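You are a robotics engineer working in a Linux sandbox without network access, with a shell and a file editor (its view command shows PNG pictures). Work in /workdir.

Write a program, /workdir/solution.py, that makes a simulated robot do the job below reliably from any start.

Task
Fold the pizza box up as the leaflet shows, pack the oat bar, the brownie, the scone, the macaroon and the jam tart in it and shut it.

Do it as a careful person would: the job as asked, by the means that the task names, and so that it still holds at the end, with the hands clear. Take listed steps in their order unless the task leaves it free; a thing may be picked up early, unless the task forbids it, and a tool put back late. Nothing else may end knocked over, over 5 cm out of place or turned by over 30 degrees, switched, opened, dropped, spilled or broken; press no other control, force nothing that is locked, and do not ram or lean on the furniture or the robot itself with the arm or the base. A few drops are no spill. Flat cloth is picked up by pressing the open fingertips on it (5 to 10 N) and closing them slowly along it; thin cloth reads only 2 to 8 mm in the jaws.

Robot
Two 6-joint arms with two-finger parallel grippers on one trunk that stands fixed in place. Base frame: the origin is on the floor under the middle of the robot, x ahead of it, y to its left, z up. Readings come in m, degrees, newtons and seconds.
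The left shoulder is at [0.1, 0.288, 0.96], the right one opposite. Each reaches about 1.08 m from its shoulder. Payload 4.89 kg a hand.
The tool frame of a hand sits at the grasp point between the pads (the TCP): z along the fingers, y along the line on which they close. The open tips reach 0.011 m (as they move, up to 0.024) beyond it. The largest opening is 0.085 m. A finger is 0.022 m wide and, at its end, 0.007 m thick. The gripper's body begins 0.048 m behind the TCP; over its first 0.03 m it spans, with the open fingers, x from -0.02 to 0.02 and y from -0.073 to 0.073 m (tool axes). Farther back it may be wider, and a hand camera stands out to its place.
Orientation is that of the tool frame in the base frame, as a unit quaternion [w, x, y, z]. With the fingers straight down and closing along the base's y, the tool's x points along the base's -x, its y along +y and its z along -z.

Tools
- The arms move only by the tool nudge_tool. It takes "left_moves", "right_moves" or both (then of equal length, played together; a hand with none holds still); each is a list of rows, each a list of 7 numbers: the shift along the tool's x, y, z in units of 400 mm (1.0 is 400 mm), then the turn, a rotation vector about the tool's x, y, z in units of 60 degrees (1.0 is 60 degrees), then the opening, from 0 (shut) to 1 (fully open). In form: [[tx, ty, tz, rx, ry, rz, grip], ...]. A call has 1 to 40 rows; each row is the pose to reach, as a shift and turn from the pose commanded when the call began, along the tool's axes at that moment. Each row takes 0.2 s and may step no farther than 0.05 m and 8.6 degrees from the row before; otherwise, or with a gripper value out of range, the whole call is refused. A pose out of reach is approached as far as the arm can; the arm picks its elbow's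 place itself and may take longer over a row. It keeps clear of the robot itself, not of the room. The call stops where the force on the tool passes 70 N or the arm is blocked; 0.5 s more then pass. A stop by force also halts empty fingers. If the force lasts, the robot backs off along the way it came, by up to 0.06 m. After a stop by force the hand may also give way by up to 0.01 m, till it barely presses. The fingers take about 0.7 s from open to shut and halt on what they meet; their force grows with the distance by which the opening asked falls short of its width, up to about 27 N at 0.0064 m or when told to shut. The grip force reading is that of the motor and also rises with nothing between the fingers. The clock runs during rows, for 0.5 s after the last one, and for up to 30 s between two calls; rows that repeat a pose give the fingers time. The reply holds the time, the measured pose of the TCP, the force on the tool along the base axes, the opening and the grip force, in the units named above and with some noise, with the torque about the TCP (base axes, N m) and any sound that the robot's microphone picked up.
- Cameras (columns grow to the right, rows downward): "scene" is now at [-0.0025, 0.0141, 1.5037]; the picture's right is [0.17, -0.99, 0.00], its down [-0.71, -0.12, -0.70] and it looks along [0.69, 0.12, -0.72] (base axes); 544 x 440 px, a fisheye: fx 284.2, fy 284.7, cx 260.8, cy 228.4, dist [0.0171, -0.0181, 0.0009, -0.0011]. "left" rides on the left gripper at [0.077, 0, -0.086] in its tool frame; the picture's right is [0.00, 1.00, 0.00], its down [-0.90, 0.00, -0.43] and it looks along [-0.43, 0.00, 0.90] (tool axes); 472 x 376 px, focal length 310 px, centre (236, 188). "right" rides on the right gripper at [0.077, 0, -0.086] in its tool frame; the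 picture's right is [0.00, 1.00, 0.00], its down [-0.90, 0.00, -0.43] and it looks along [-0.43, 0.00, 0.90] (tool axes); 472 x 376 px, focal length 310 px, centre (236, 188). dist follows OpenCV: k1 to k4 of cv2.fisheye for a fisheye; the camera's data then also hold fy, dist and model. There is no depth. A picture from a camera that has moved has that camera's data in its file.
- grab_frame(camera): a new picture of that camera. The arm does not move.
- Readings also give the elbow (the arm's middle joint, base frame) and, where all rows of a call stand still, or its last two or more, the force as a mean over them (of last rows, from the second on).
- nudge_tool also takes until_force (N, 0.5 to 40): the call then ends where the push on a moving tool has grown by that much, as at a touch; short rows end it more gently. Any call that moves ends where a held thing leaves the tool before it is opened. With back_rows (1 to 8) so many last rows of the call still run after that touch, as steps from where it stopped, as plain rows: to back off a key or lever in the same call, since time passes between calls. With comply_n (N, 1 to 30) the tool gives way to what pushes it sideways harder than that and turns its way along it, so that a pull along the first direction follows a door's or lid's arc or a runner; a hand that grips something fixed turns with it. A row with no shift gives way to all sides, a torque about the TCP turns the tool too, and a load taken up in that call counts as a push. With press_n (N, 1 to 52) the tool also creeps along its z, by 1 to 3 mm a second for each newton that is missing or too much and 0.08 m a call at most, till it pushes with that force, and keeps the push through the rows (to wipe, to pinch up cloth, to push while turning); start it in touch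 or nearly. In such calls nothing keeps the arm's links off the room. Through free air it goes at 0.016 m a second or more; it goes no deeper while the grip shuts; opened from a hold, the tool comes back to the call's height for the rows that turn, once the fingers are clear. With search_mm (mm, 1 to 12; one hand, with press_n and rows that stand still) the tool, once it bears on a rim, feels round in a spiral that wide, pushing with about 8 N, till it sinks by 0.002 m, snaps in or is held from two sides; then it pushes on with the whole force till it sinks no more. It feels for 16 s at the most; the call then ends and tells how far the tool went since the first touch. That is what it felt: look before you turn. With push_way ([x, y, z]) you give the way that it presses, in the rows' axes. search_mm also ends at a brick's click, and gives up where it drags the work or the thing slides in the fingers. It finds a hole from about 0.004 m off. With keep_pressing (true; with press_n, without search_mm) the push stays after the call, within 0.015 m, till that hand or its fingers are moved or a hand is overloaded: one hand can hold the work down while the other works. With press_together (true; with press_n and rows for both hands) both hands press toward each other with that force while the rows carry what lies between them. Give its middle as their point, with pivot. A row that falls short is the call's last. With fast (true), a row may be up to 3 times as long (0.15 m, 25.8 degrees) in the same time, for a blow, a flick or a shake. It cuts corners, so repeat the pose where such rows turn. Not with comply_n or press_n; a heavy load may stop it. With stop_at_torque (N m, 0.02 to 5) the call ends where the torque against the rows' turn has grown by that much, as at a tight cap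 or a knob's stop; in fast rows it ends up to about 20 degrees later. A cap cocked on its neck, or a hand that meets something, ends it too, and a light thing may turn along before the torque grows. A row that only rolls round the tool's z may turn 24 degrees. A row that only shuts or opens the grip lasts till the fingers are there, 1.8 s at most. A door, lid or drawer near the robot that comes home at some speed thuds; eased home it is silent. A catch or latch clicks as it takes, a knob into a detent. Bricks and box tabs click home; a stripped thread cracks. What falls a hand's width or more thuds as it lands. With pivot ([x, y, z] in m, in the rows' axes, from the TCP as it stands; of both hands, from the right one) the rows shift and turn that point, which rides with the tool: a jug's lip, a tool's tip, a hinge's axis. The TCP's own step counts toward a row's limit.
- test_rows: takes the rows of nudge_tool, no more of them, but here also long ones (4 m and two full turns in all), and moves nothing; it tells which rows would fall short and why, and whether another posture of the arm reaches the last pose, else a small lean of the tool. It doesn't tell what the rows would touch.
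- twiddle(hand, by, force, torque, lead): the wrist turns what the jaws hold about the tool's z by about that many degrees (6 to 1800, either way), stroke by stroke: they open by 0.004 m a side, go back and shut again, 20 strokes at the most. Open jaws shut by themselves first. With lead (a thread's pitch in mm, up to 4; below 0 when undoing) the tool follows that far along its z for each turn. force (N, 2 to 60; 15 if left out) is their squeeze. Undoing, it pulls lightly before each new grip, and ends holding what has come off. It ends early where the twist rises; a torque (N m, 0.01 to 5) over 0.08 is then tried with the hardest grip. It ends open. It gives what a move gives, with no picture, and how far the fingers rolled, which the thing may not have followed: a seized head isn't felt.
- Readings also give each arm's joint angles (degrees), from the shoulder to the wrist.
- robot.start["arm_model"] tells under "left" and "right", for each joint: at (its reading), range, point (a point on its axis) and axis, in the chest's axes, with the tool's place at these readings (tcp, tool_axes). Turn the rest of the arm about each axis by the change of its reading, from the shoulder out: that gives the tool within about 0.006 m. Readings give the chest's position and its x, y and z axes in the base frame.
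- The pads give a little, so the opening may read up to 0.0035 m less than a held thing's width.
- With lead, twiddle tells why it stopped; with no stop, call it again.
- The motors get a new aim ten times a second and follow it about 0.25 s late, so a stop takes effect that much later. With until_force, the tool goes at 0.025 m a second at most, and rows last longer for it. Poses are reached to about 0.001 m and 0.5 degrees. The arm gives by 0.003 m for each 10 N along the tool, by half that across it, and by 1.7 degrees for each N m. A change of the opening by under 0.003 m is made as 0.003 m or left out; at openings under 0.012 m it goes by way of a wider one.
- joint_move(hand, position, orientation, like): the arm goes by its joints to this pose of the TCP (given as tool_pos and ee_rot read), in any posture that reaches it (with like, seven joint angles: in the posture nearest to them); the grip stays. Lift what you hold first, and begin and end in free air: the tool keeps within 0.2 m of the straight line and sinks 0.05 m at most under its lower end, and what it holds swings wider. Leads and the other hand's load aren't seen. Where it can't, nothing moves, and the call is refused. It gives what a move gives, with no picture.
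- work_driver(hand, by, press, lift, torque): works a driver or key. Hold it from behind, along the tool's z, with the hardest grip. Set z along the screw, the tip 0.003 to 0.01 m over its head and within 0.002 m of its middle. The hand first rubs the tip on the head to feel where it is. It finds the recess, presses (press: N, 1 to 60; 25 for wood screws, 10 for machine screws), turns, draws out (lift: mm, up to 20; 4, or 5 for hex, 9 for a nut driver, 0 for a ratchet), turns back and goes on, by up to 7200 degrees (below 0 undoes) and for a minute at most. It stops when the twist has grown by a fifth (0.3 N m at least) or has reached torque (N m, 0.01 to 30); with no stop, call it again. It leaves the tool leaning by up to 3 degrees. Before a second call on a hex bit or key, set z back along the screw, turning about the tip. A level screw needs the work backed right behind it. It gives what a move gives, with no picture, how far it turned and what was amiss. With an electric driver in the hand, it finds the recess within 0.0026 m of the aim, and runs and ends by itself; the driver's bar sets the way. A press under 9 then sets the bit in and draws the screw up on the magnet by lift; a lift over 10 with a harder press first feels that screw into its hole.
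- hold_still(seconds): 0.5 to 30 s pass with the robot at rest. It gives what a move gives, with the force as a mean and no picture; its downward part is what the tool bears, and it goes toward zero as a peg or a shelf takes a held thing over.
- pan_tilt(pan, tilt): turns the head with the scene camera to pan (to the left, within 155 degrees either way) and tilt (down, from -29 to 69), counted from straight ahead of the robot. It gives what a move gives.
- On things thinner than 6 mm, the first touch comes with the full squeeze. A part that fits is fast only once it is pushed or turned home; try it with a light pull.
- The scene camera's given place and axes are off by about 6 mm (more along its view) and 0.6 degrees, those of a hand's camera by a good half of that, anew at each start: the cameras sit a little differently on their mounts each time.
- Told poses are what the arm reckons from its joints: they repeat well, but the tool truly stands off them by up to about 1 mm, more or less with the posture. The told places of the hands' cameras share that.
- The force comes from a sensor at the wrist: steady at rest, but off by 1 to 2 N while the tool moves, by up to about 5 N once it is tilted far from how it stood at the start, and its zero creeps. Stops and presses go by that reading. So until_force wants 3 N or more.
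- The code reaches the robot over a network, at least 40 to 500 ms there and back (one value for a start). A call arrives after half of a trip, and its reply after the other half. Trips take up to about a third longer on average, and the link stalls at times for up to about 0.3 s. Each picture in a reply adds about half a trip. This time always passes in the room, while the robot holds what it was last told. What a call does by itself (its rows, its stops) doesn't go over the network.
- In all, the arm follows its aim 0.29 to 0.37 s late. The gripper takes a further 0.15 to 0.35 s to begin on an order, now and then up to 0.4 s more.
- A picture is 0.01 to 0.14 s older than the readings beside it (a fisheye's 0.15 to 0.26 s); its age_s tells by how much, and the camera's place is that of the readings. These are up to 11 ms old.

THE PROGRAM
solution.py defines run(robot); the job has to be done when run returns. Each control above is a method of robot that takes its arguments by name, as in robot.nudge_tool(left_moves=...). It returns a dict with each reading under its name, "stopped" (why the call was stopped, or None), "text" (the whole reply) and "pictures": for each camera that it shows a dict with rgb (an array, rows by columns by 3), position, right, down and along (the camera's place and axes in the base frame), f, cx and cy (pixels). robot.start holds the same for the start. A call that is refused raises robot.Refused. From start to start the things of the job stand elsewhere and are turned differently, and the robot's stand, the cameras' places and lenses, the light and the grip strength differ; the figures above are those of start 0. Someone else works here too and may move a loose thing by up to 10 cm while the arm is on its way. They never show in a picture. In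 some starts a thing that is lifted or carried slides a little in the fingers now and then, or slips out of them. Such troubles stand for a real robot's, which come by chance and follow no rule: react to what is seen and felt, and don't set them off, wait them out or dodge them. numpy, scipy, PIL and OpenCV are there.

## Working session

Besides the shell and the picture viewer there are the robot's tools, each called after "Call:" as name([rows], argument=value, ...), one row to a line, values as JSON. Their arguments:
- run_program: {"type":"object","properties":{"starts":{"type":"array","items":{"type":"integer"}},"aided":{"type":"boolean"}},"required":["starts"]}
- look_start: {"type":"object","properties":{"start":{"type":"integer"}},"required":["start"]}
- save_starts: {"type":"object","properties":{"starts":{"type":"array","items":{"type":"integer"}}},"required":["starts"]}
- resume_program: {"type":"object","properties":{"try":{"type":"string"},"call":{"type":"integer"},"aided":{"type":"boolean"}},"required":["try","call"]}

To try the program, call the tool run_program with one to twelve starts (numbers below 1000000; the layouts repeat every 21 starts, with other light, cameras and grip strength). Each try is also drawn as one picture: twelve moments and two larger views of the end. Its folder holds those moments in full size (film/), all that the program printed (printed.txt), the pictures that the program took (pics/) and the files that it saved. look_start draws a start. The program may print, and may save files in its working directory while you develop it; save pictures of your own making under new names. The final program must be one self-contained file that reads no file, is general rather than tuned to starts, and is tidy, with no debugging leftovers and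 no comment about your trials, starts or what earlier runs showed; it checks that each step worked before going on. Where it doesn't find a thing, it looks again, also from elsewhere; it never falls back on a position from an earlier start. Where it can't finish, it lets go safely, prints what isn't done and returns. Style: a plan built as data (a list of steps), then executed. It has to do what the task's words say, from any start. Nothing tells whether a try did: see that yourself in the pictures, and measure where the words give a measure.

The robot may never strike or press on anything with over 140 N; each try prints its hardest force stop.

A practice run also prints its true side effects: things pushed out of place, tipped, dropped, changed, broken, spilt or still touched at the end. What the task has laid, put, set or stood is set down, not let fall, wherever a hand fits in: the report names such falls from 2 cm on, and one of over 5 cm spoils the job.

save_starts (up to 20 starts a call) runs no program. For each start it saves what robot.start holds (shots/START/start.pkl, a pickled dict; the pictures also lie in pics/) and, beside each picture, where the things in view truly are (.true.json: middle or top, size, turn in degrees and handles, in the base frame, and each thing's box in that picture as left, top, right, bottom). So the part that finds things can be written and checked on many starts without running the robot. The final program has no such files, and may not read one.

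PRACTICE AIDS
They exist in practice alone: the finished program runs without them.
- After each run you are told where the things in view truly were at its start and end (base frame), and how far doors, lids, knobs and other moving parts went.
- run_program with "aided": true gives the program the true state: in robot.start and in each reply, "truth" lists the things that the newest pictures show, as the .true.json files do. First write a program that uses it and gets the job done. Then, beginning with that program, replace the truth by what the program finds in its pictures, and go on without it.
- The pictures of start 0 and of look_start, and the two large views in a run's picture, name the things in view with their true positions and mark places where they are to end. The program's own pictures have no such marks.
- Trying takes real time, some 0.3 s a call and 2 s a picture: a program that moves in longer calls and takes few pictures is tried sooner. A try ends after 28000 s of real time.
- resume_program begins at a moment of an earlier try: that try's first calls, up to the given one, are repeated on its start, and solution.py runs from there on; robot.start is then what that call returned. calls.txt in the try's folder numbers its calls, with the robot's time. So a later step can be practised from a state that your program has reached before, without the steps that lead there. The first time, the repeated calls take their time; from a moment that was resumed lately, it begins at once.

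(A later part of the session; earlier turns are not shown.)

View /workdir/view/a.png

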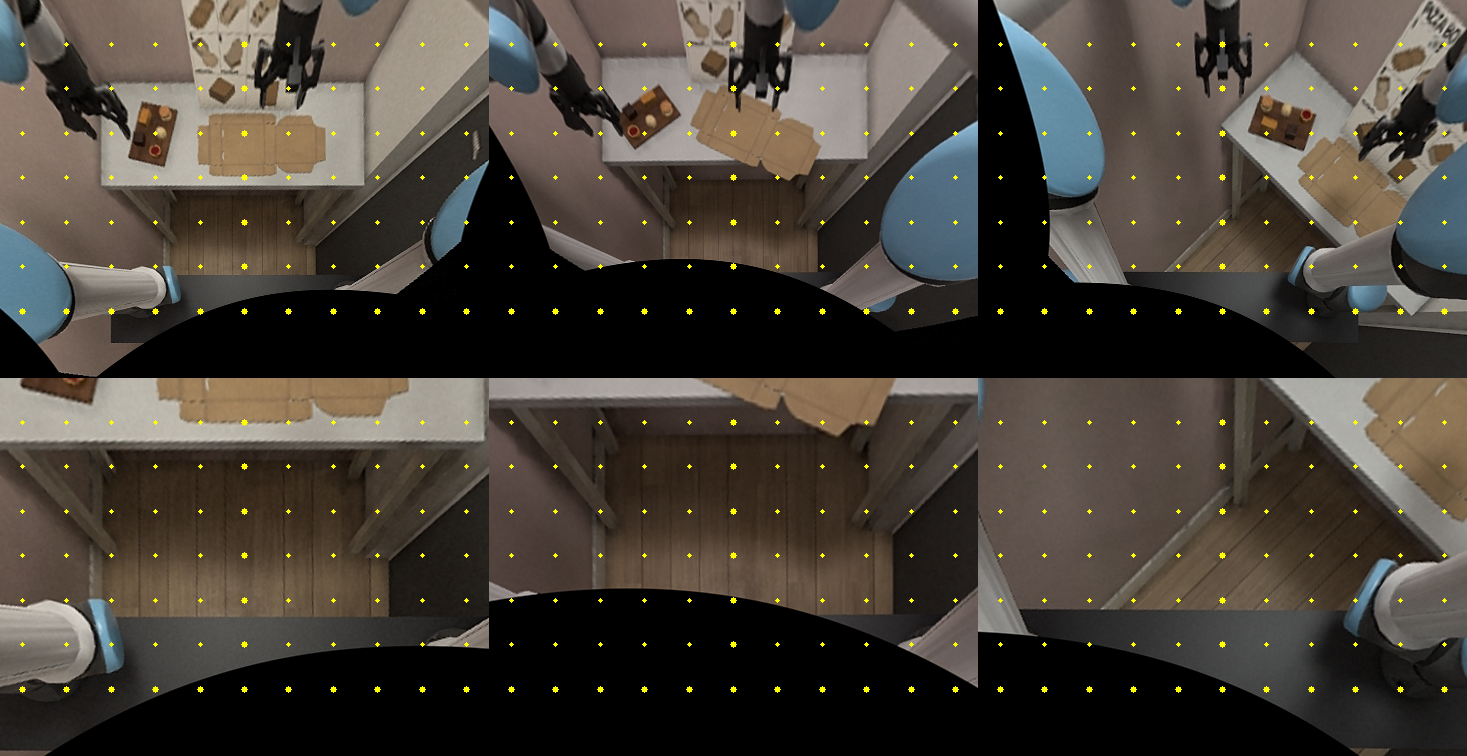

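```bash
cd /workdir && ls && ls src tools && wc -l src/* && cat src/a_core.py
```

```text
__pycache__
build.sh
pics
runs
shots
solution.py
src
start0
tools
view
src:
a_core.py
b_model.py
c_motion.py
d_fold.py
dev.py
e_lid.py
exp.py

tools:
base.py
cam.py
e1.py
kin.py
lib.py
m1.py
mock.py
mont.py
ortho1.py
sum.py
  266 src/a_core.py
  109 src/b_model.py
  220 src/c_motion.py
  199 src/d_fold.py
   30 src/dev.py
  126 src/e_lid.py
    9 src/exp.py
  959 total
import itertools
import math
from typing import NamedTuple

import cv2
import numpy as np
from scipy.spatial.transform import Rotation

X, Y, Z = np.eye(3)
HANDS = ("left", "right")
OTHER = {"left": "right", "right": "left"}


class Failed(Exception):
    """A step did not do what it should."""


# ---------------------------------------------------------------- geometry

def unit(v):
    v = np.asarray(v, float)
    return v / math.sqrt(v @ v)


def cross(a, b):
    return np.array([a[1] * b[2] - a[2] * b[1], a[2] * b[0] - a[0] * b[2], a[0] * b[1] - a[1] * b[0]])


def level(v):
    return unit([v[0], v[1], 0.0])


def turn(axis, degrees):
    return cv2.Rodrigues(unit(axis) * math.radians(degrees))[0]


def swing(u, w, degrees):
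    """The pair u, w turned so that u goes toward w."""
    c, s = math.cos(math.radians(degrees)), math.sin(math.radians(degrees))
    return u * c + w * s, w * c - u * s


def axes(z, x):
    """Tool axes with the fingers along z and the camera as near to the side x as can be."""
    z = unit(z)
    x = unit(x - z * (x @ z))
    return np.stack([x, cross(z, x), z], 1)


def leaning(toward, degrees):
    """Direction of the fingers when the wrist leans from the upright toward a side."""
    return -swing(Z, toward, degrees)[0]


def degrees_between(A, B):
    return math.degrees(Rotation.from_matrix(A.T @ B).magnitude())


class Pose(NamedTuple):
    p: np.ndarray
    R: np.ndarray
    grip: float = 0.0

    def shifted(self, by):
        return Pose(self.p + by, self.R, self.grip)

    def opened(self, grip):
        return Pose(self.p, self.R, grip)


class Block(NamedTuple):
    centre: np.ndarray
    R: np.ndarray
    half: np.ndarray


# ---------------------------------------------------------------- the arms' shape

SHOULDER = {"left": np.array([0.06, 0.42, 0.96]), "right": np.array([0.06, -0.42, 0.96])}
MIRROR = {"left": -1.0, "right": 1.0}
UPPER_ARM, FOREARM, STROKE = 0.425, 0.392, 0.085
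ROLL_LIMIT = 168
FINGER_BALLS = 8


def tip_depth(grip):
    return 0.024 - 0.013 * grip ** 2.6


def tip_corners(R, grip=0.0):
    """Corners of the fingertips, seen from the TCP."""
    inner = STROKE / 2 * grip
    ys = (-inner - 0.007, -inner, inner, inner + 0.007)
    return np.array([[x, y, tip_depth(grip)] for x in (-0.011, 0.011) for y in ys]) @ R.T


def tip_reach(R, way, grip=0.0):
    return float((tip_corners(R, grip) @ way).max())


def arm_joints(hand, p, z):
    """Places of the arm's joints and the wrist's axis for a tool at p along z; None if out of reach."""
    s = MIRROR[hand]
    flange = p - 0.242 * z
    out = flange - SHOULDER[hand]
    spread = math.hypot(out[0], out[1])
    if spread < 0.22:
        return None
    ahead, side = swing(X, Y, math.degrees(math.atan2(out[1], out[0]) - s * math.asin(0.134 / spread)))
    axis = cross(z, side)
    if axis @ axis < 0.1:
        return None
    axis = unit(axis)
    wrist = flange - 0.1 * axis
    forearm_end = wrist - s * 0.127 * side
    far, high = (forearm_end - SHOULDER[hand]) @ ahead, forearm_end[2] - SHOULDER[hand][2]
    bend = (far * far + high * high - UPPER_ARM ** 2 - FOREARM ** 2) / (2 * UPPER_ARM * FOREARM)
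    if not -0.9 < bend < 0.965:
        return None
    pitch = math.atan2(far, high) - math.atan2(FOREARM * math.sqrt(1 - bend * bend), UPPER_ARM + FOREARM * bend)
    shoulder = SHOULDER[hand] + s * 0.138 * side
    elbow = shoulder + UPPER_ARM * (math.sin(pitch) * ahead + math.cos(pitch) * Z)
    return np.array([shoulder, elbow, elbow - s * 0.131 * side, forearm_end, wrist, flange]), axis


def roll_of(hand, pose):
    """Angle of the last joint; None if the pose is out of reach."""
    arm = arm_joints(hand, pose.p, pose.R[:, 2])
    if arm is None:
        return None
    x, z = pose.R[:, 0], pose.R[:, 2]
    return math.degrees(math.atan2(x @ cross(arm[1], z), -x @ arm[1]))


def rolled_pose(hand, p, z, roll, grip):
    arm = arm_joints(hand, p, z)
    return arm and Pose(p, axes(z, swing(-arm[1], cross(arm[1], z), roll)[0]), grip)


def hand_balls(grip):
    """Balls (x, y, z, radius) that cover the gripper, in tool axes; the fingers' ends come first."""
    w, t = STROKE / 2 * grip, tip_depth(grip)
    fingers, links = [], []
    for s in (-1, 1):
        knuckle = np.array([0, s * (w + 0.017), t - 0.051])
        crank = np.array([0, s * (0.055 + 0.007 * grip), -0.064 - 0.024 * grip])
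        fingers += [(x, s * (w + 0.0035), t - 0.004, 0.005) for x in (-0.007, 0.007)]
        fingers += [(0, s * (w + 0.005), t - 0.016, 0.011), (0, s * (w + 0.008), t - 0.033, 0.012)]
        links += [(*knuckle, 0.018), (*((knuckle + crank) / 2 + s * 0.004 * Y), 0.016), (*crank, 0.014),
                  (0, s * 0.022, -0.083, 0.026)]
    body = [(0, 0, -0.068, 0.028), (0.077, 0, -0.086, 0.021), (0.052, 0, -0.1, 0.013), (-0.042, 0, -0.088, 0.025)]
    body += [(0, 0, z, 0.041) for z in (-0.115, -0.15, -0.185, -0.22)]
    return np.array(fingers + links + body)


def link_balls():
    """Each ball of the arm as a mix of its joints' places, and the balls' radii."""
    mix, radii, joint = [], [], np.eye(6)
    for k, (count, radius) in enumerate(((7, 0.06), (2, 0.062), (9, 0.045), (4, 0.045), (3, 0.045))):
        mix += [joint[k] * (1 - t) + joint[k + 1] * t for t in np.linspace(0, 1, count)]
        radii += [radius] * count
    return np.array(mix + [1.2 * joint[4] - 0.2 * joint[5]]), np.array(radii + [0.043])


LINK_MIX, LINK_RADII = link_balls()


def balls(hand, pose):
    """Balls that cover the gripper and the arm; None if the pose is out of reach."""
    arm = arm_joints(hand, pose.p, pose.R[:, 2])
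    if arm is None:
        return None
    gripper = hand_balls(pose.grip)
    gripper[:, :3] = pose.p + gripper[:, :3] @ pose.R.T
    return np.vstack([gripper, np.c_[LINK_MIX @ arm[0], LINK_RADII]])


def ball_gap(A, B):
    square = (A[:, :3] ** 2).sum(1)[:, None] + (B[:, :3] ** 2).sum(1) - 2 * A[:, :3] @ B[:, :3].T
    return float((np.sqrt(np.maximum(square, 0)) - A[:, 3:] - B[:, 3]).min())


def block_gap(A, blocks):
    if not blocks:
        return 1.0
    centre, R, half = (np.array(part) for part in zip(*blocks))
    out = np.abs((A[None, :, :3] - centre[:, None]) @ R) - half[:, None]
    return float((np.linalg.norm(np.maximum(out, 0), axis=2) + np.minimum(out.max(2), 0) - A[:, 3]).min())


# ---------------------------------------------------------------- driving the robot

class Rig:
    """Turns poses in the base frame into the robot's relative rows and keeps the last readings."""

    def __init__(self, robot):
        self.robot = robot
        self.reading = robot.start
        self.aim = {hand: self.measured(hand, min(1.0, self.width(hand) / STROKE)) for hand in HANDS}

    def measured(self, hand, grip=0.0):
        w, x, y, z = self.reading[hand + "_ee_rot"]
        return Pose(self.place(hand), Rotation.from_quat([x, y, z, w]).as_matrix(), grip)

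    def place(self, hand):
        return np.array(self.reading[hand + "_tool_pos"], float)

    def force(self, hand):
        return np.array(self.reading[hand + "_force"], float)

    def width(self, hand):
        return self.reading[hand + "_gripper_width"]

    def settle(self, hand):
        """In free air: take over the measured pose if stops or presses have shifted the commanded one."""
        aim = self.aim[hand]
        now = self.measured(hand, aim.grip)
        if np.linalg.norm(now.p - aim.p) > 0.0012 or degrees_between(now.R, aim.R) > 0.7:
            self.aim[hand] = now

    def move(self, hand, poses, step=0.04, dwell=0, **options):
        """Go through the poses in straight lines. Returns whether a touch that was asked for ended it."""
        rows, last = [], self.aim[hand]
        for pose in poses:
            twist = Rotation.from_matrix(last.R.T @ pose.R).as_rotvec()
            count = max(1, math.ceil(np.linalg.norm(pose.p - last.p) / step - 1e-6),
                        math.ceil(math.degrees(np.linalg.norm(twist)) / 8.2))
            rows += [Pose(last.p + (pose.p - last.p) * t, last.R @ cv2.Rodrigues(twist * t)[0], pose.grip)
                     for t in np.arange(1, count + 1) / count]
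            last = pose
        rows += [last] * dwell
        for first in range(0, len(rows), 40):
            part, origin = rows[first:first + 40], self.aim[hand]
            moves = [[*(origin.R.T @ (p - origin.p) / 0.4).tolist(),
                      *(Rotation.from_matrix(origin.R.T @ R).as_rotvec(degrees=True) / 60).tolist(), float(grip)]
                     for p, R, grip in part]
            self.reading = self.robot.nudge_tool(**{hand + "_moves": moves}, **options)
            self.aim[hand] = part[-1]
            why = self.reading["stopped"]
            if not why:
                continue
            self.aim[hand] = now = self.measured(hand, part[-1].grip)
            if "left the tool" in why:
                nearest = min(range(len(part)), key=lambda k: np.linalg.norm(part[k].p - now.p))
                return self.move(hand, rows[first + nearest:], **options)
            if "until_force" in options and "limit" not in why:
                self.aim[hand] = Pose(now.p, part[-1].R, now.grip)
                return True
            raise Failed(f"the {hand} hand was stopped: {why}")
        return False

    def shift(self, hand, by, **options):
        return self.move(hand, [self.aim[hand].shifted(by)], **options)

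    def grip(self, hand, opening, **options):
        self.move(hand, [self.aim[hand].opened(opening)], **options)

    def press(self, hand, newtons, way=-Z, rows=8, **options):
        push_way = (self.aim[hand].R.T @ way).tolist()
        self.move(hand, [self.aim[hand]] * rows, press_n=newtons, push_way=push_way, **options)

    def wait(self, seconds):
        while seconds > 0:
            self.reading = self.robot.hold_still(seconds=max(0.5, min(30, seconds)))
            seconds -= 30
```

```bash
cd /workdir && cat src/b_model.py src/c_motion.py
```

```text
# ---------------------------------------------------------------- the carton

CARD = 0.003


class Panel(NamedTuple):
    parent: str
    crease: tuple      # middle of the crease on the flat blank
    outward: tuple
    outline: tuple     # corners as (along the crease, away from it)

    @property
    def length(self):
        return max(out for _, out in self.outline)


def both_ends(*half):
    return tuple(half) + tuple((-along, out) for along, out in reversed(half))


def carton_panels():
    """The blank: x leads away from the robot, y toward the front wall. Along a crease is outward turned left."""
    panels = {
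        "base": Panel("", (0, -0.0965), (0, 1), both_ends((0.0915, 0), (0.0915, 0.193))),
        "front wall": Panel("base", (0, 0.0965), (0, 1), both_ends((0.0925, 0), (0.0925, 0.05))),
        "wall top": Panel("front wall", (0, 0.1465), (0, 1), both_ends((0.088, 0), (0.088, 0.007))),
        "inner wall": Panel("wall top", (0, 0.1535), (0, 1), both_ends((0.088, 0), (0.085, 0.047))),
        "back wall": Panel("base", (0, -0.0965), (0, -1), both_ends((0.0925, 0), (0.0925, 0.05))),
        "lid": Panel("back wall", (0, -0.1465), (0, -1), both_ends((0.087, 0), (0.087, 0.183))),
        "flap": Panel("lid", (0, -0.3295), (0, -1), both_ends((0.081, 0), (0.069, 0.041))),
    }
    wing = ((-0.083, 0), (-0.068, 0.04), (0.04, 0.04), (0.066, 0.027), (0.079, 0.014), (0.085, 0))
    for name, s in (("near", -1), ("far", 1)):
        side = f"{name} side"
        panels[side] = Panel("base", (s * 0.0915, 0), (s, 0), both_ends((0.093, 0), (0.093, 0.05)))
        panels[f"{name} wing"] = Panel("lid", (s * 0.087, -0.238), (s, 0), tuple((s * a, b) for a, b in wing))
        for end, e, length in (("front", 1, 0.059), ("back", -1, 0.056)):
            ear = ((-0.0225, 0), (-0.0225, length), (0.0125, length), (0.0225, length - 0.019), (0.0225, 0))
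            panels[f"{name} {end} ear"] = Panel(side, (s * 0.117, e * 0.093), (0, e),
                                                tuple((-s * e * a, b) for a, b in ear))
    return panels


PANELS = carton_panels()


class Carton:
    """Where the carton lies and how far each crease is folded."""

    def __init__(self, centre, yaw, angles=None):
        self.centre, self.yaw = np.array(centre, float), yaw
        self.angles = {**dict.fromkeys(PANELS, 0.0), **(angles or {})}
        self.x, self.y = swing(X, Y, yaw)
        self.frames = {}

    def at(self, x, y, z=0.0):
        return self.centre + x * self.x + y * self.y + z * Z

    def folded(self, angles):
        return Carton(self.centre, self.yaw, {**self.angles, **angles})

    def placed(self, centre, yaw):
        return Carton(centre, yaw, self.angles)

    def frame(self, name):
        """Rotation and shift that take points of the flat blank to where this panel has them."""
        if not name:
            return np.stack([self.x, self.y, Z], 1), self.at(0, 0, CARD / 2)
        if name not in self.frames:
            panel = PANELS[name]
            R, t = self.frame(panel.parent)
            fold = turn(cross((*panel.outward, 0), Z), self.angles[name])
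            pivot = np.array([*panel.crease, 0])
            self.frames[name] = R @ fold, t + R @ (pivot - fold @ pivot)
        return self.frames[name]

    def crease(self, name, along=0.0):
        """A point on a crease, the way its panel points while unfolded, and the way it folds."""
        panel = PANELS[name]
        R, t = self.frame(panel.parent)
        out, inner = R @ (*panel.outward, 0), R[:, 2]
        return t + R @ (*panel.crease, 0) + along * cross(inner, out), out, inner

    def plate(self, name):
        """The middle of a panel's crease and its axes: along the crease, away from it, to its inner face."""
        point, out, inner = self.crease(name)
        away, face = swing(out, inner, self.angles[name])
        return point, cross(inner, out), away, face

    def corners(self, name):
        point, along, away, _ = self.plate(name)
        return point + np.array(PANELS[name].outline) @ [along, away]

    def blocks(self, without=()):
        """The panels that stand off the table."""
        found = []
        for name, panel in PANELS.items():
            point, along, away, face = self.plate(name)
            middle = point + away * panel.length / 2
            if name not in without and middle[2] > self.centre[2] + CARD:
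                half = (max(abs(a) for a, _ in panel.outline), panel.length / 2, CARD / 2)
                found.append(Block(middle, np.stack([along, away, face], 1), np.array(half)))
        return found


def with_children(name):
    return [name] + [n for child, panel in PANELS.items() if panel.parent == name for n in with_children(child)]


# ---------------------------------------------------------------- keeping clear

ROOMY = 0.02


class Option(NamedTuple):
    """One way to do a stroke: the hand, the poses it passes, a cost, and what the stroke needs to know."""
    hand: str
    poses: list
    cost: float = 0.0
    detail: object = None


def sweep(hand, poses):
    """The arm's balls at each pose; None if one is out of reach or the wrist would pass its limit."""
    rolls = [roll_of(hand, pose) for pose in poses]
    if None in rolls or np.abs(np.unwrap(rolls, period=360)).max() > ROLL_LIMIT:
        return None
    return [balls(hand, pose) for pose in poses]


class Cell:
    """The robot together with what it knows of the table and the things on it."""

    def __init__(self, robot):
        self.rig = Rig(robot)
        self.table = None          # height of the table top
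        self.edge = None           # a point on its front edge and the level direction away from it
        self.carton = None
        self.fixtures = {}         # blocks that must not be touched
        self.holder = None         # the hand that presses the carton down

    def room_gap(self, body, blocks=()):
        point, inward = self.edge
        top = Block(point + inward * 0.5 - Z * 0.05, np.stack([inward, cross(Z, inward), Z], 1), np.array([0.5, 1, 0.05]))
        return min(block_gap(body[FINGER_BALLS:], [top]), block_gap(body, [*self.fixtures.values(), *blocks]))

    def body(self, hand):
        pose = self.rig.aim[hand]
        for back in np.arange(0, 0.2, 0.01):
            body = balls(hand, pose.shifted(back * unit(SHOULDER[hand] - pose.p)))
            if body is not None:
                return body
        return hand_balls(pose.grip) * [0, 0, 0, 1] + [*pose.p, 0.1]

    # Routes

    def blend(self, hand, start, goal, vias):
        """Poses from start to goal by way of (share of the turn, place) points; None if out of reach."""
        rolls = [roll_of(hand, start), roll_of(hand, goal)]
        if rolls[0] is None:
            rolls[0] = MIRROR[hand] * self.rig.reading[hand + "_joint angles"][-1]
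        tilt = math.degrees(math.acos(np.clip(start.R[:, 2] @ goal.R[:, 2], -1, 1)))
        stops, poses = [(0.0, start.p), *vias, (1.0, goal.p)], []
        for (t0, p0), (t1, p1) in zip(stops, stops[1:]):
            count = math.ceil(max(np.linalg.norm(p1 - p0) / 0.03,
                                  (t1 - t0) * math.hypot(tilt, rolls[1] - rolls[0]) / 7, 1))
            for k in np.arange(1, count + 1) / count:
                t = t0 + (t1 - t0) * k
                poses.append(rolled_pose(hand, p0 + (p1 - p0) * k, unit(start.R[:, 2] * (1 - t) + goal.R[:, 2] * t),
                                         rolls[0] * (1 - t) + rolls[1] * t, goal.grip))
                if poses[-1] is None:
                    return None
        return poses

    def route(self, hand, goal, load=0.0):
        """The shortest way found that keeps clear of everything; load is how far a held thing hangs down."""
        start, other = self.rig.aim[hand], self.body(OTHER[hand])
        blocks = self.carton.blocks() if self.carton else []

        def gap(pose):
            body = balls(hand, pose)
            if body is None:
                return ROOMY
            low = body[:FINGER_BALLS, 2].min() - load - self.table - 0.01
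            body[:FINGER_BALLS, 3] += load
            return min(self.room_gap(body, blocks), ball_gap(body, other), low)

        wanted = min(ROOMY, gap(start) - 0.003, gap(goal) - 0.003)
        home = level(SHOULDER[hand] - (start.p + goal.p) / 2)
        chance, tries = np.random.default_rng(0), [[]]
        for size in np.linspace(0.03, 0.3, 240):
            shares = np.sort(chance.choice([0, 0, 0.25, 0.5, 0.75, 1, 1], chance.integers(1, 4)))
            tries.append([(chance.choice([t, 0.5]) if len(shares) == 1 else t, start.p + (goal.p - start.p) * t
                           + size * (chance.uniform(0, 1) * Z + chance.uniform(-0.1, 1) * home
                                     + chance.uniform(-1, 1) * cross(Z, home))) for t in shares])
        best, best_gap = None, 0.0
        for vias in tries:
            poses = self.blend(hand, start, goal, vias)
            if poses is None:
                continue
            least = 1.0
            for k in chance.permutation(len(poses)):
                least = min(least, gap(poses[k]))
                if least < min(best_gap, wanted):
                    break
            if least >= wanted:
                return poses
            if least > best_gap:
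                best, best_gap = poses, least
        return best if best_gap > 0.006 else None

    def travel(self, hand, goal, load=0.0):
        if hand == self.holder:
            self.let_go()
        self.rig.settle(hand)
        poses = self.route(hand, goal, load)
        if poses is None and self.holder:
            self.let_go()
        if poses is None and self.park(OTHER[hand]):
            poses = self.route(hand, goal, load)
        if poses is None:
            raise Failed(f"no free way for the {hand} hand")
        self.rig.move(hand, poses, step=0.045)
        self.rig.settle(hand)

    def park(self, hand):
        """Take a hand back to its own side, high above the table."""
        if hand == self.holder:
            self.let_go()
        self.rig.settle(hand)
        place = SHOULDER[hand] + [0.36, -MIRROR[hand] * 0.03, 0.1]
        roll = np.clip(roll_of(hand, self.rig.aim[hand]) or 0, -120, 120)
        poses = self.route(hand, rolled_pose(hand, place, -Z, roll, self.rig.aim[hand].grip))
        if poses:
            self.rig.move(hand, poses, step=0.045)
        return bool(poses)

    # Sharing the work between the hands

    def rank(self, options, blocks):
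        """The options that can be done, best first, each with its score and the balls that it sweeps."""
        ranked = []
        for option in options:
            bodies = sweep(option.hand, option.poses)
            if bodies is not None:
                gap = min(self.room_gap(body, blocks) for body in bodies)
                if gap > 0.001:
                    ranked.append((min(gap, ROOMY) - option.cost, option, np.vstack(bodies)))
        return sorted(ranked, key=lambda entry: -entry[0])

    def alone(self, options, blocks=()):
        """Choose a one-handed stroke, clear the other hand out of its way and go to its first pose."""
        ranked = self.rank(options, blocks)
        if not ranked:
            raise Failed("it is out of reach")
        _, option, swept = ranked[0]
        self.let_go()
        if ball_gap(swept, self.body(OTHER[option.hand])) < 2 * ROOMY:
            self.park(OTHER[option.hand])
        self.travel(option.hand, option.poses[0])
        return option

    def holds(self, hand, spots):
        """Ways to press the carton down with two fingertips at one of the spots."""
        for k, spot in enumerate(spots):
            point = self.carton.at(*spot, CARD)
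            home = level(SHOULDER[hand] - point)
            for veer, lean, flip in itertools.product(range(-80, 81, 20), (12, 25, 35, 43), (1, -1)):
                toward = turn(Z, veer) @ home
                R = axes(leaning(toward, lean), flip * toward)
                p = point - R[:, 2] * tip_depth(0.5)
                p[2] = point[2] + tip_reach(R, -Z, 0.5)
                pose = Pose(p, R, 0.5)
                yield Option(hand, [pose.shifted(0.075 * Z), pose], 0.001 * k + 0.00005 * abs(lean - 25))

    def team(self, options, spots, moving, states):
        """Choose a stroke and a hold that keep clear of each other, and of the carton in the states that it passes."""
        passed = [block for state in states for block in self.carton.folded(state).blocks()]
        strokes = self.rank(options, self.carton.blocks(without=moving))
        best = (-1.0, None, None, None)
        for hand in HANDS:
            own = [stroke for stroke in strokes if stroke[1].hand == hand][:10]
            if not own:
                continue
            holds = self.rank(self.holds(OTHER[hand], spots), passed)[:90]
            if self.holder == OTHER[hand] and any(np.linalg.norm(self.carton.at(*spot) - self.held_at()) < 0.02
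                                                  for spot in spots):
                body = self.body(self.holder)
                if block_gap(body, passed) > 0.004:
                    holds.append((min(block_gap(body, passed), ROOMY) + 0.008, None, body))
            for (score, option, swept), (hold_score, hold, body) in itertools.product(own, holds):
                if score + hold_score + 1.5 * ROOMY > best[0]:
                    gap = ball_gap(swept, body)
                    total = score + hold_score + 1.5 * min(gap, ROOMY)
                    if gap > 0.006 and total > best[0]:
                        best = (total, option, hold, body)
        if best[1] is None:
            raise Failed("the hands cannot both get at it")
        return best[1:]

    def together(self, options, spots, moving, states):
        """Choose as team does, press the carton down and go to the stroke's first pose."""
        option, hold, body = self.team(options, spots, moving, states)
        if hold:
            self.let_go()
            if ball_gap(body, self.body(option.hand)) < ROOMY:
                self.park(option.hand)
            self.travel(hold.hand, hold.poses[0])
            self.rig.move(hold.hand, [hold.poses[1].shifted(0.003 * Z)], step=0.025)
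            self.holder = hold.hand
        if hold or self.rig.force(self.holder)[2] < 25:
            self.rig.press(self.holder, 40, keep_pressing=True)
        self.travel(option.hand, option.poses[0])
        if not self.holder:
            raise Failed("the holding hand was in the way")
        return option

    def held_at(self):
        pose = self.rig.aim[self.holder]
        return pose.p + pose.R[:, 2] * tip_depth(pose.grip)

    def let_go(self):
        hand, self.holder = self.holder, None
        if hand:
            self.rig.shift(hand, 0.035 * Z, step=0.012)
            self.rig.settle(hand)
            self.rig.shift(hand, (self.table + 0.095 - self.rig.aim[hand].p[2]) * Z)
```

```bash
cd /workdir && cat src/d_fold.py src/e_lid.py
```

```text
# ---------------------------------------------------------------- folding strokes

GIVE = 0.00036     # how far the arm yields sideways, in m for each N


def finger_axes(out, leans):
    """Tool axes that turn the shut fingers' narrow side toward a crease, each with a cost."""
    for (outward, sideways), flip in itertools.product(leans, (1, -1)):
        z = -Z - out * math.tan(math.radians(outward)) - cross(Z, out) * math.tan(math.radians(sideways))
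        yield axes(z, flip * out), 0.0004 * abs(outward) + 0.0003 * abs(sideways)


def against_edge(R, point, out):
    """The pose in which the shut fingers stand at the height of a point and touch it from the side."""
    along = cross(Z, out)
    return Pose(point + out * tip_reach(R, -out) + Z * tip_reach(R, -Z) - along * (R[:, 2] @ along) * tip_depth(0), R)


def lift_edge(cell, name, alongs, spots, to=55):
    """Pry a flat panel off the table: push on its edge toward the crease and take it up by friction."""
    rig, length = cell.rig, PANELS[name].length
    options = []
    for hand, along in itertools.product(HANDS, alongs):
        crease, out, _ = cell.carton.crease(name, along)
        edge = crease + out * length - Z * CARD / 2
        for R, cost in finger_axes(out, itertools.product((0, -8, 5), (0, -12, 12, -24, 24))):
            pose = against_edge(R, edge, out)
            lifted = pose.shifted(length * (swing(out, Z, to)[0] - out))
            options.append(Option(hand, [pose.shifted(0.01 * out + 0.06 * Z), pose.shifted(0.01 * out), lifted],
                                  2 * cost + 0.001 * alongs.index(along), out))
    hand, poses, _, out = cell.together(options, spots, with_children(name), [{name: to}])
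    rig.move(hand, [poses[1].shifted(0.004 * Z)], step=0.025)
    if rig.shift(hand, -0.009 * Z, step=0.001, until_force=4):
        rig.shift(hand, 0.0004 * Z, dwell=1)
    else:
        rig.shift(hand, 0.002 * Z, dwell=1)
    idle = rig.force(hand)
    if not rig.shift(hand, -0.018 * out, step=0.001, until_force=4):
        raise Failed(f"the edge of the {name} was not felt")
    push = 0.0
    for _ in range(3):
        if push < 15:
            rig.shift(hand, -out * (17 - max(push, 3)) * GIVE * 1.1, step=0.002, dwell=2)
            push = (rig.force(hand) - idle) @ out
    start = rig.aim[hand]
    radius = length - (rig.place(hand) - start.p) @ out
    rig.move(hand, [start.shifted(radius * (swing(out, Z, a)[0] - out)) for a in np.arange(3, to + 1, 3)], dwell=1)
    note("lifted", name, round(push, 1), (rig.force(hand) - idle).round(1))
    rig.move(hand, [rig.aim[hand].shifted(0.04 * out + 0.005 * Z), rig.aim[hand].shifted(0.04 * out + 0.03 * Z)],
             step=0.02)
    cell.carton = cell.carton.folded({name: 0.42 * to})


def behind_panel(R, crease, out, length, angle, lap, table):
    """The pose in which the shut fingers bear on the outer face of a panel that stands at this angle."""
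    away, face = swing(out, Z, angle)
    up, along = -R[:, 2], cross(Z, out)
    up = unit(up - along * (up @ along))
    point = crease + length * away - face * CARD / 2 - lap * (up if up @ face > 0 else away)
    corners = tip_corners(R)
    p = point - corners[np.argmax(corners @ (face - out if angle < 90 else face))]
    p -= along * ((p + R[:, 2] * tip_depth(0) - crease) @ along)
    p[2] = max(p[2], table + CARD / 2 + tip_reach(R, -Z))
    return Pose(p, R)


def push_over(cell, name, alongs, spots, to, seconds):
    """Push a lifted panel well past the upright and keep it there, so that it springs back to about upright."""
    rig, length, now = cell.rig, PANELS[name].length, cell.carton.angles[name]
    options = []
    for hand, along in itertools.product(HANDS, alongs):
        crease, out, _ = cell.carton.crease(name, along)
        for R, cost in finger_axes(out, itertools.product((0, -12, 15, 28), (0, -15, 15, -28, 28))):
            arc = [behind_panel(R, crease, out, length, a, 0.01, cell.table) for a in (max(now - 12, 8), 60, 90, 115, to)]
            first = arc[0].shifted(0.008 * out)
            options.append(Option(hand, [first.shifted(0.05 * Z), first, *arc, arc[2].shifted(0.05 * Z)],
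                                  cost + 0.001 * alongs.index(along), (crease, out)))
    hand, poses, _, (crease, out) = cell.together(options, spots, with_children(name),
                                                  [{name: a} for a in (60, 90, 115, to)])
    arc = [behind_panel(poses[0].R, crease, out, length, a, 0.01, cell.table) for a in np.arange(to, max(now - 12, 8), -5)]
    rig.move(hand, [poses[1], *arc[::-1]], step=0.02, dwell=1)
    note("pushed", name, rig.force(hand))
    probe(cell)
    rig.wait(seconds)
    back = [behind_panel(poses[0].R, crease, out, length, a, 0.01, cell.table) for a in np.arange(to, 69, -8)]
    rig.move(hand, [*back, back[-1].shifted(0.05 * Z)], step=0.025)
    cell.carton = cell.carton.folded({name: 0.585 * to})


def fold_ear(cell, name, spots, to=153, seconds=12):
    """Pinch an ear from above and turn it about its crease."""
    rig, side = cell.rig, PANELS[name].parent
    upright = cell.carton.folded({side: np.clip(cell.carton.angles[side], 86, 89.5)})
    crease, out, inner = upright.crease(name)
    up = upright.plate(side)[2]

    def pinch(angle, flip, grip=0.0):
        away = swing(out, inner, angle)[0]
        return Pose(crease + 0.038 * away + (0.013 + tip_depth(0)) * up, axes(-up, flip * away), grip)

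    now = cell.carton.angles[name]
    options = [Option(hand, [pinch(now, flip, 0.5).shifted(0.045 * up), pinch(now, flip, 0.5),
                             *(pinch(a, flip) for a in (45, 80, 115, to)), pinch(92, flip, 0.25).shifted(0.045 * up)],
                      0.0, flip) for hand in HANDS for flip in (1, -1)]
    hand, poses, _, flip = cell.together(options, spots, with_children(side), [{name: a} for a in (now, 90, to)])
    rig.move(hand, [poses[1]], step=0.025)
    rig.grip(hand, 0)
    if not 0.001 < rig.width(hand) < 0.006:
        note("width", rig.width(hand))
    rig.move(hand, [pinch(a, flip) for a in np.linspace(now, to, 20)])
    note("ear", name, rig.width(hand), rig.force(hand))
    probe(cell)
    rig.wait(seconds)
    rig.move(hand, [pinch(a, flip) for a in np.linspace(to, 92, 9)])
    rig.grip(hand, 0.25)
    rig.move(hand, [poses[-1]], step=0.025)
    cell.carton = cell.carton.folded({name: 89})


def wall_state(wall, roll):
    return {"front wall": wall, "wall top": roll / 3, "inner wall": roll * 2 / 3}


def raise_front(cell, spots):
    """Get under the lifted inner wall, stand the front wall up against the ears and start the roll."""
    rig, out = cell.rig, cell.carton.y
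    states = [(0, 16), (10, 20), (20, 22), (35, 24), (50, 25), (65, 25), (80, 25), (90, 30), (91, 50), (91, 70),
              (91, 90)]

    def stroke(R):
        return [behind_panel(R, cell.carton.folded(wall_state(wall, roll)).crease("inner wall")[0], out,
                             PANELS["inner wall"].length, wall + roll, 0.012, cell.table) for wall, roll in states]

    options = []
    for hand, (R, cost) in itertools.product(HANDS, finger_axes(out, itertools.product((22, 10), (0, -15, 15, -28, 28)))):
        arc = stroke(R)
        first = arc[0].shifted(0.012 * out)
        options.append(Option(hand, [first.shifted(0.06 * Z), first, *arc[::2], arc[-1].shifted(0.06 * Z)],
                              cost - 0.0008 * math.degrees(math.asin(-R[:, 2] @ out))))
    hand, poses, _, _ = cell.together(options, spots, [*with_children("front wall"), "near front ear", "far front ear"],
                                      [wall_state(*state) for state in states[::3]])
    arc = stroke(poses[0].R)
    rig.move(hand, [poses[1]], step=0.025)
    rig.move(hand, arc[:4], step=0.006)
    probe(cell, hand, rig.force(hand))
    rig.move(hand, arc[4:8], step=0.006)
    probe(cell, hand, rig.force(hand))
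    rig.move(hand, arc[8:], step=0.006)
    probe(cell, hand, rig.force(hand))
    rig.move(hand, [*arc[-2:3:-1], arc[4].shifted(0.02 * out + 0.03 * Z)], step=0.02)
    cell.carton = cell.carton.folded(wall_state(52, 48))


def roll_wall(cell, spots):
    """Roll the inner wall over with one finger while the other backs the front wall, then squeeze it home."""
    rig, carton, gap = cell.rig, cell.carton, 0.04
    out, grip = carton.y, gap / STROKE

    def astride(R, y, z, grip):
        """Fingers on both sides of the front wall, the outer pad at y and the tips at height z."""
        tips = carton.at(0, y - grip * STROKE / 2, z)
        return Pose(tips - carton.x * (R[:, 2] @ carton.x) * tip_depth(grip) + Z * tip_reach(R, -Z, grip), R, grip)

    def on_inner_wall(R, wall, roll):
        point, _, away, face = carton.folded(wall_state(wall, roll)).plate("inner wall")
        touch = point + 0.032 * away - face * CARD / 2 - carton.centre
        return astride(R, touch @ out + 0.007 + gap, touch[2], grip)

    options = []
    for hand, lean, flip in itertools.product(HANDS, (0, -12, 12, -24, 24), (1, -1)):
        R = axes(leaning(carton.x, lean), flip * carton.x)
        first = on_inner_wall(R, 45, 45).shifted(0.01 * out)
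        options.append(Option(hand, [first.shifted(0.03 * Z), first, on_inner_wall(R, 90, 70),
                                     astride(R, 0.0995, 0.024, grip), astride(R, 0.0985, 0.024, 0.12)], 0.0005 * abs(lean)))
    hand, poses, _, _ = cell.together(options, spots, [*with_children("front wall"), "near front ear", "far front ear"],
                                      [wall_state(90, 90)])
    R = poses[0].R
    rig.move(hand, [poses[1], *(on_inner_wall(R, *s) for s in ((55, 50), (70, 55), (85, 60), (90, 70)))], step=0.008)
    probe(cell, hand, rig.force(hand))
    for z in (0.055, 0.045, 0.035, 0.026):
        rig.move(hand, [astride(R, 0.0995, z, grip)], step=0.003, dwell=1)
        probe(cell, hand, rig.force(hand))
    for a, b in ((grip, 0.35), (0.35, 0.25), (0.25, 0.18), (0.18, 0.14)):
        rig.move(hand, [astride(R, 0.099, 0.026, g) for g in np.linspace(a, b, 4)[1:]], dwell=3)
        probe(cell, hand, (rig.force(hand), rig.width(hand), rig.reading[hand + "_finger_force"], rig.reading["text"][-80:]))
    return hand, R, astride


def top_presses(carton, hand):
    """Ways to push down on the top of the front wall with the shut fingertips."""
    for x, lean, back, roll in itertools.product((-0.07, -0.05, 0.05, 0.07), (0, -15, 15, -28, 28, -40, 40), (0, 10),
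                                                 (0, 90, 180, 270)):
        R = axes(turn(carton.x, back) @ leaning(carton.x, lean), turn(Z, roll) @ carton.y)
        corners = tip_corners(R)
        lowest = corners[corners[:, 2] < corners[:, 2].min() + 0.004].mean(0)
        pose = Pose(carton.at(x, 0.092, 0.05) - lowest * [1, 1, 0] + Z * tip_reach(R, -Z), R)
        yield Option(hand, [pose.shifted(0.05 * Z), pose], 0.0001 * abs(lean) + 0.0004 * back + 0.002 * (roll % 180 > 0))


def pinch_on(carton, name, along, lean, flip, lap=0.02, grip=0.0):
    """The pose that holds an upright wall from above."""
    point, sideways, away, face = carton.plate(name)
    if name == "front wall":
        point = point + face * 0.0035
    R = axes(-swing(away, sideways, lean)[0], flip * sideways)
    return Pose(point + along * sideways + (PANELS[name].length - lap) * away - R[:, 2] * tip_depth(0), R, grip)


def slide(cell, name, centre, yaw, alongs):
    """Take the carton by an upright wall and slide it over the table."""
    rig, start = cell.rig, cell.carton
    way = [start.placed(start.centre + (centre - start.centre) * t, start.yaw + (yaw - start.yaw) * t)
           for t in np.linspace(0, 1, 5)]
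    options = []
    for hand, along, lean, flip in itertools.product(HANDS, alongs, (0, -15, 15, -30, 30), (1, -1)):
        grasps = [pinch_on(carton, name, along, lean, flip) for carton in way]
        options.append(Option(hand, [grasps[0].shifted(0.06 * Z).opened(0.5), grasps[0].opened(0.5), *grasps,
                                     grasps[-1].shifted(0.06 * Z).opened(0.4)],
                              0.0002 * abs(lean) + 0.001 * alongs.index(along)))
    hand, poses, _, _ = cell.alone(options)
    rig.move(hand, poses[1:2], step=0.025)
    rig.grip(hand, 0)
    note("slide", hand, rig.width(hand))
    rig.move(hand, poses[2:-1], step=0.012)
    rig.grip(hand, 0.4)
    rig.move(hand, poses[-1:], step=0.025)
    cell.carton = way[-1]


def lid_state(total):
    return {"back wall": min(total, 90), "lid": max(total - 90, 0)}


def raise_lid(cell, spots, to=92):
    """Reach under the lid where it overhangs the table and swing it up with the back wall."""
    rig, carton = cell.rig, cell.carton

    def under(R, along, total):
        point, _, away, face = carton.folded(lid_state(total)).plate("lid")
        edge = point + along * away - carton.x * 0.087 - face * CARD / 2
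        tips = edge + R[:, 2] * 0.012
        body = tip_corners(R) - R[:, 2] * tip_depth(0)
        across = unit(cross(away, R[:, 2]))
        across *= np.sign(across @ face)
        return Pose(tips - across * (body @ across).max() - R[:, 2] * tip_depth(0), R)

    options = []
    for hand, along, veer, lean, roll in itertools.product(HANDS, (0.03,), (0, 20, 40), (55, 65), (0, 90, 180, 270)):
        z = leaning(turn(Z, veer) @ -carton.x, lean)
        R = axes(z, turn(z, roll) @ Z)
        arc = [under(R, along, total) for total in (0, 25, 50, 75, to)]
        first = arc[0].shifted(-0.008 * Z)
        options.append(Option(hand, [first.shifted(-0.05 * carton.x + 0.05 * Z), first.shifted(-0.05 * carton.x), first,
                                     *arc], 0.0001 * veer + 0.003 * (roll % 180 > 0), along))
    hand, poses, _, along = cell.together(options, spots, with_children("back wall"),
                                          [lid_state(total) for total in (50, 75, to)])
    note(hand, poses[0].R[:, 2], poses[0].R[:, 0])
    rig.move(hand, poses[1:3], step=0.015)
    arc = [under(poses[0].R, along, total) for total in np.arange(0, to + 1, 5)]
    rig.move(hand, arc[:10], dwell=1)
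    probe(cell, tag=rig.force(hand))
    rig.move(hand, arc[10:], dwell=1)
    probe(cell, tag=rig.force(hand))
    rig.wait(10)
    rig.move(hand, [*arc[:7:-1], arc[8].shifted(-0.05 * carton.x)])
    cell.carton = carton.folded({"back wall": 54, "lid": 2})


def shut_lid(cell):
    """One hand bears on the front wall and guides the flap, the other swings the lid over from behind its crease."""
    rig, carton = cell.rig, cell.carton

    def behind(veer, x, flip, total, along=0.05):
        point, _, away, face = carton.folded(lid_state(total)).plate("lid")
        toward = turn(Z, veer) @ -carton.y
        R = axes(leaning(toward, np.interp(total, (60, 150), (66, 30))), flip * toward)
        corners = tip_corners(R)
        p = point + along * away - face * CARD / 2 - corners[np.argmax(corners @ face)]
        return Pose(p + carton.x * (x - (p + R[:, 2] * tip_depth(0) - carton.centre) @ carton.x), R)

    def guide(x, sideways, flip):
        z = unit(leaning(carton.y, 26) + carton.x * math.tan(math.radians(sideways)))
        R = axes(z, flip * carton.y)
        lead = -flip * R[:, 0]
        p = carton.at(x, 0.098, 0.053) + 0.002 * lead - z * tip_depth(0) + Z * 0.007 * abs(R[2, 1])
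        return Pose(p, R)

    begin = carton.angles["back wall"] + carton.angles["lid"] - 8
    pushes, guides = [], []
    for hand, x, flip in itertools.product(HANDS, (0, -0.04, 0.04), (1, -1)):
        for veer in (0, -20, 20, -35):
            arc = [behind(veer, x, flip, total) for total in np.linspace(begin, 180, 6)]
            pushes.append(Option(hand, [arc[0].shifted(-0.04 * carton.y), *arc], 0.0001 * abs(veer) + 0.05 * abs(x),
                                 (veer, x, flip)))
        for sideways in (0, 15, -15, 28):
            pose = guide(x, sideways, flip)
            guides.append(Option(hand, [pose.shifted(0.05 * Z), pose], 0.0002 * abs(sideways) + 0.05 * abs(x)))
    passed = [b for total in (140, 155, 168) for b in carton.folded(lid_state(total)).blocks(("front wall", "wall top", "inner wall", "flap"))]
    pairs = [(a[0] + b[0] + 1.5 * min(ball_gap(a[2], b[2]), ROOMY), a[1], b[1])
             for a in cell.rank(pushes, []) for b in cell.rank(guides, passed) if a[1].hand != b[1].hand]
    score, push, hood = max(pairs, key=lambda pair: pair[0])
    note(score, push.hand, push.detail, hood.poses[1].R[:, 2], hood.poses[1].R[:, 0])
    cell.travel(hood.hand, hood.poses[0])
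    rig.move(hood.hand, [hood.poses[1].shifted(0.003 * Z)], step=0.02)
    rig.press(hood.hand, 22, keep_pressing=True)
    note(rig.place(hood.hand) - hood.poses[1].p)
    cell.travel(push.hand, push.poses[0])
    last = begin
    for total in (90, 120, 140, 155, 165, 172):
        rig.move(push.hand, [behind(*push.detail, t) for t in np.arange(total, last - 1, -3)[::-1]], dwell=1)
        last = total
        probe(cell, tag=(total, rig.force(push.hand).tolist(), rig.force(hood.hand).tolist(), extra(rig)))
    rig.move(hood.hand, [rig.aim[hood.hand].shifted(0.01 * Z + 0.01 * carton.y), rig.aim[hood.hand].shifted(0.05 * Z + 0.05 * carton.y)], step=0.01)
    probe(cell, tag='hood off')
    rig.move(push.hand, [behind(*push.detail, t) for t in (175, 178, 181)], dwell=1)
    probe(cell, tag=(rig.force(push.hand).tolist(), extra(rig)))
    rig.move(push.hand, [behind(*push.detail, 181, s) for s in (0.08, 0.11, 0.14, 0.16)], step=0.01, dwell=1)
    probe(cell, tag=(rig.force(push.hand).tolist(), extra(rig)))
    rig.wait(15)
    rig.shift(push.hand, 0.1 * Z, step=0.01)
    probe(cell, tag=extra(rig))
    rig.wait(10)
    probe(cell)
```

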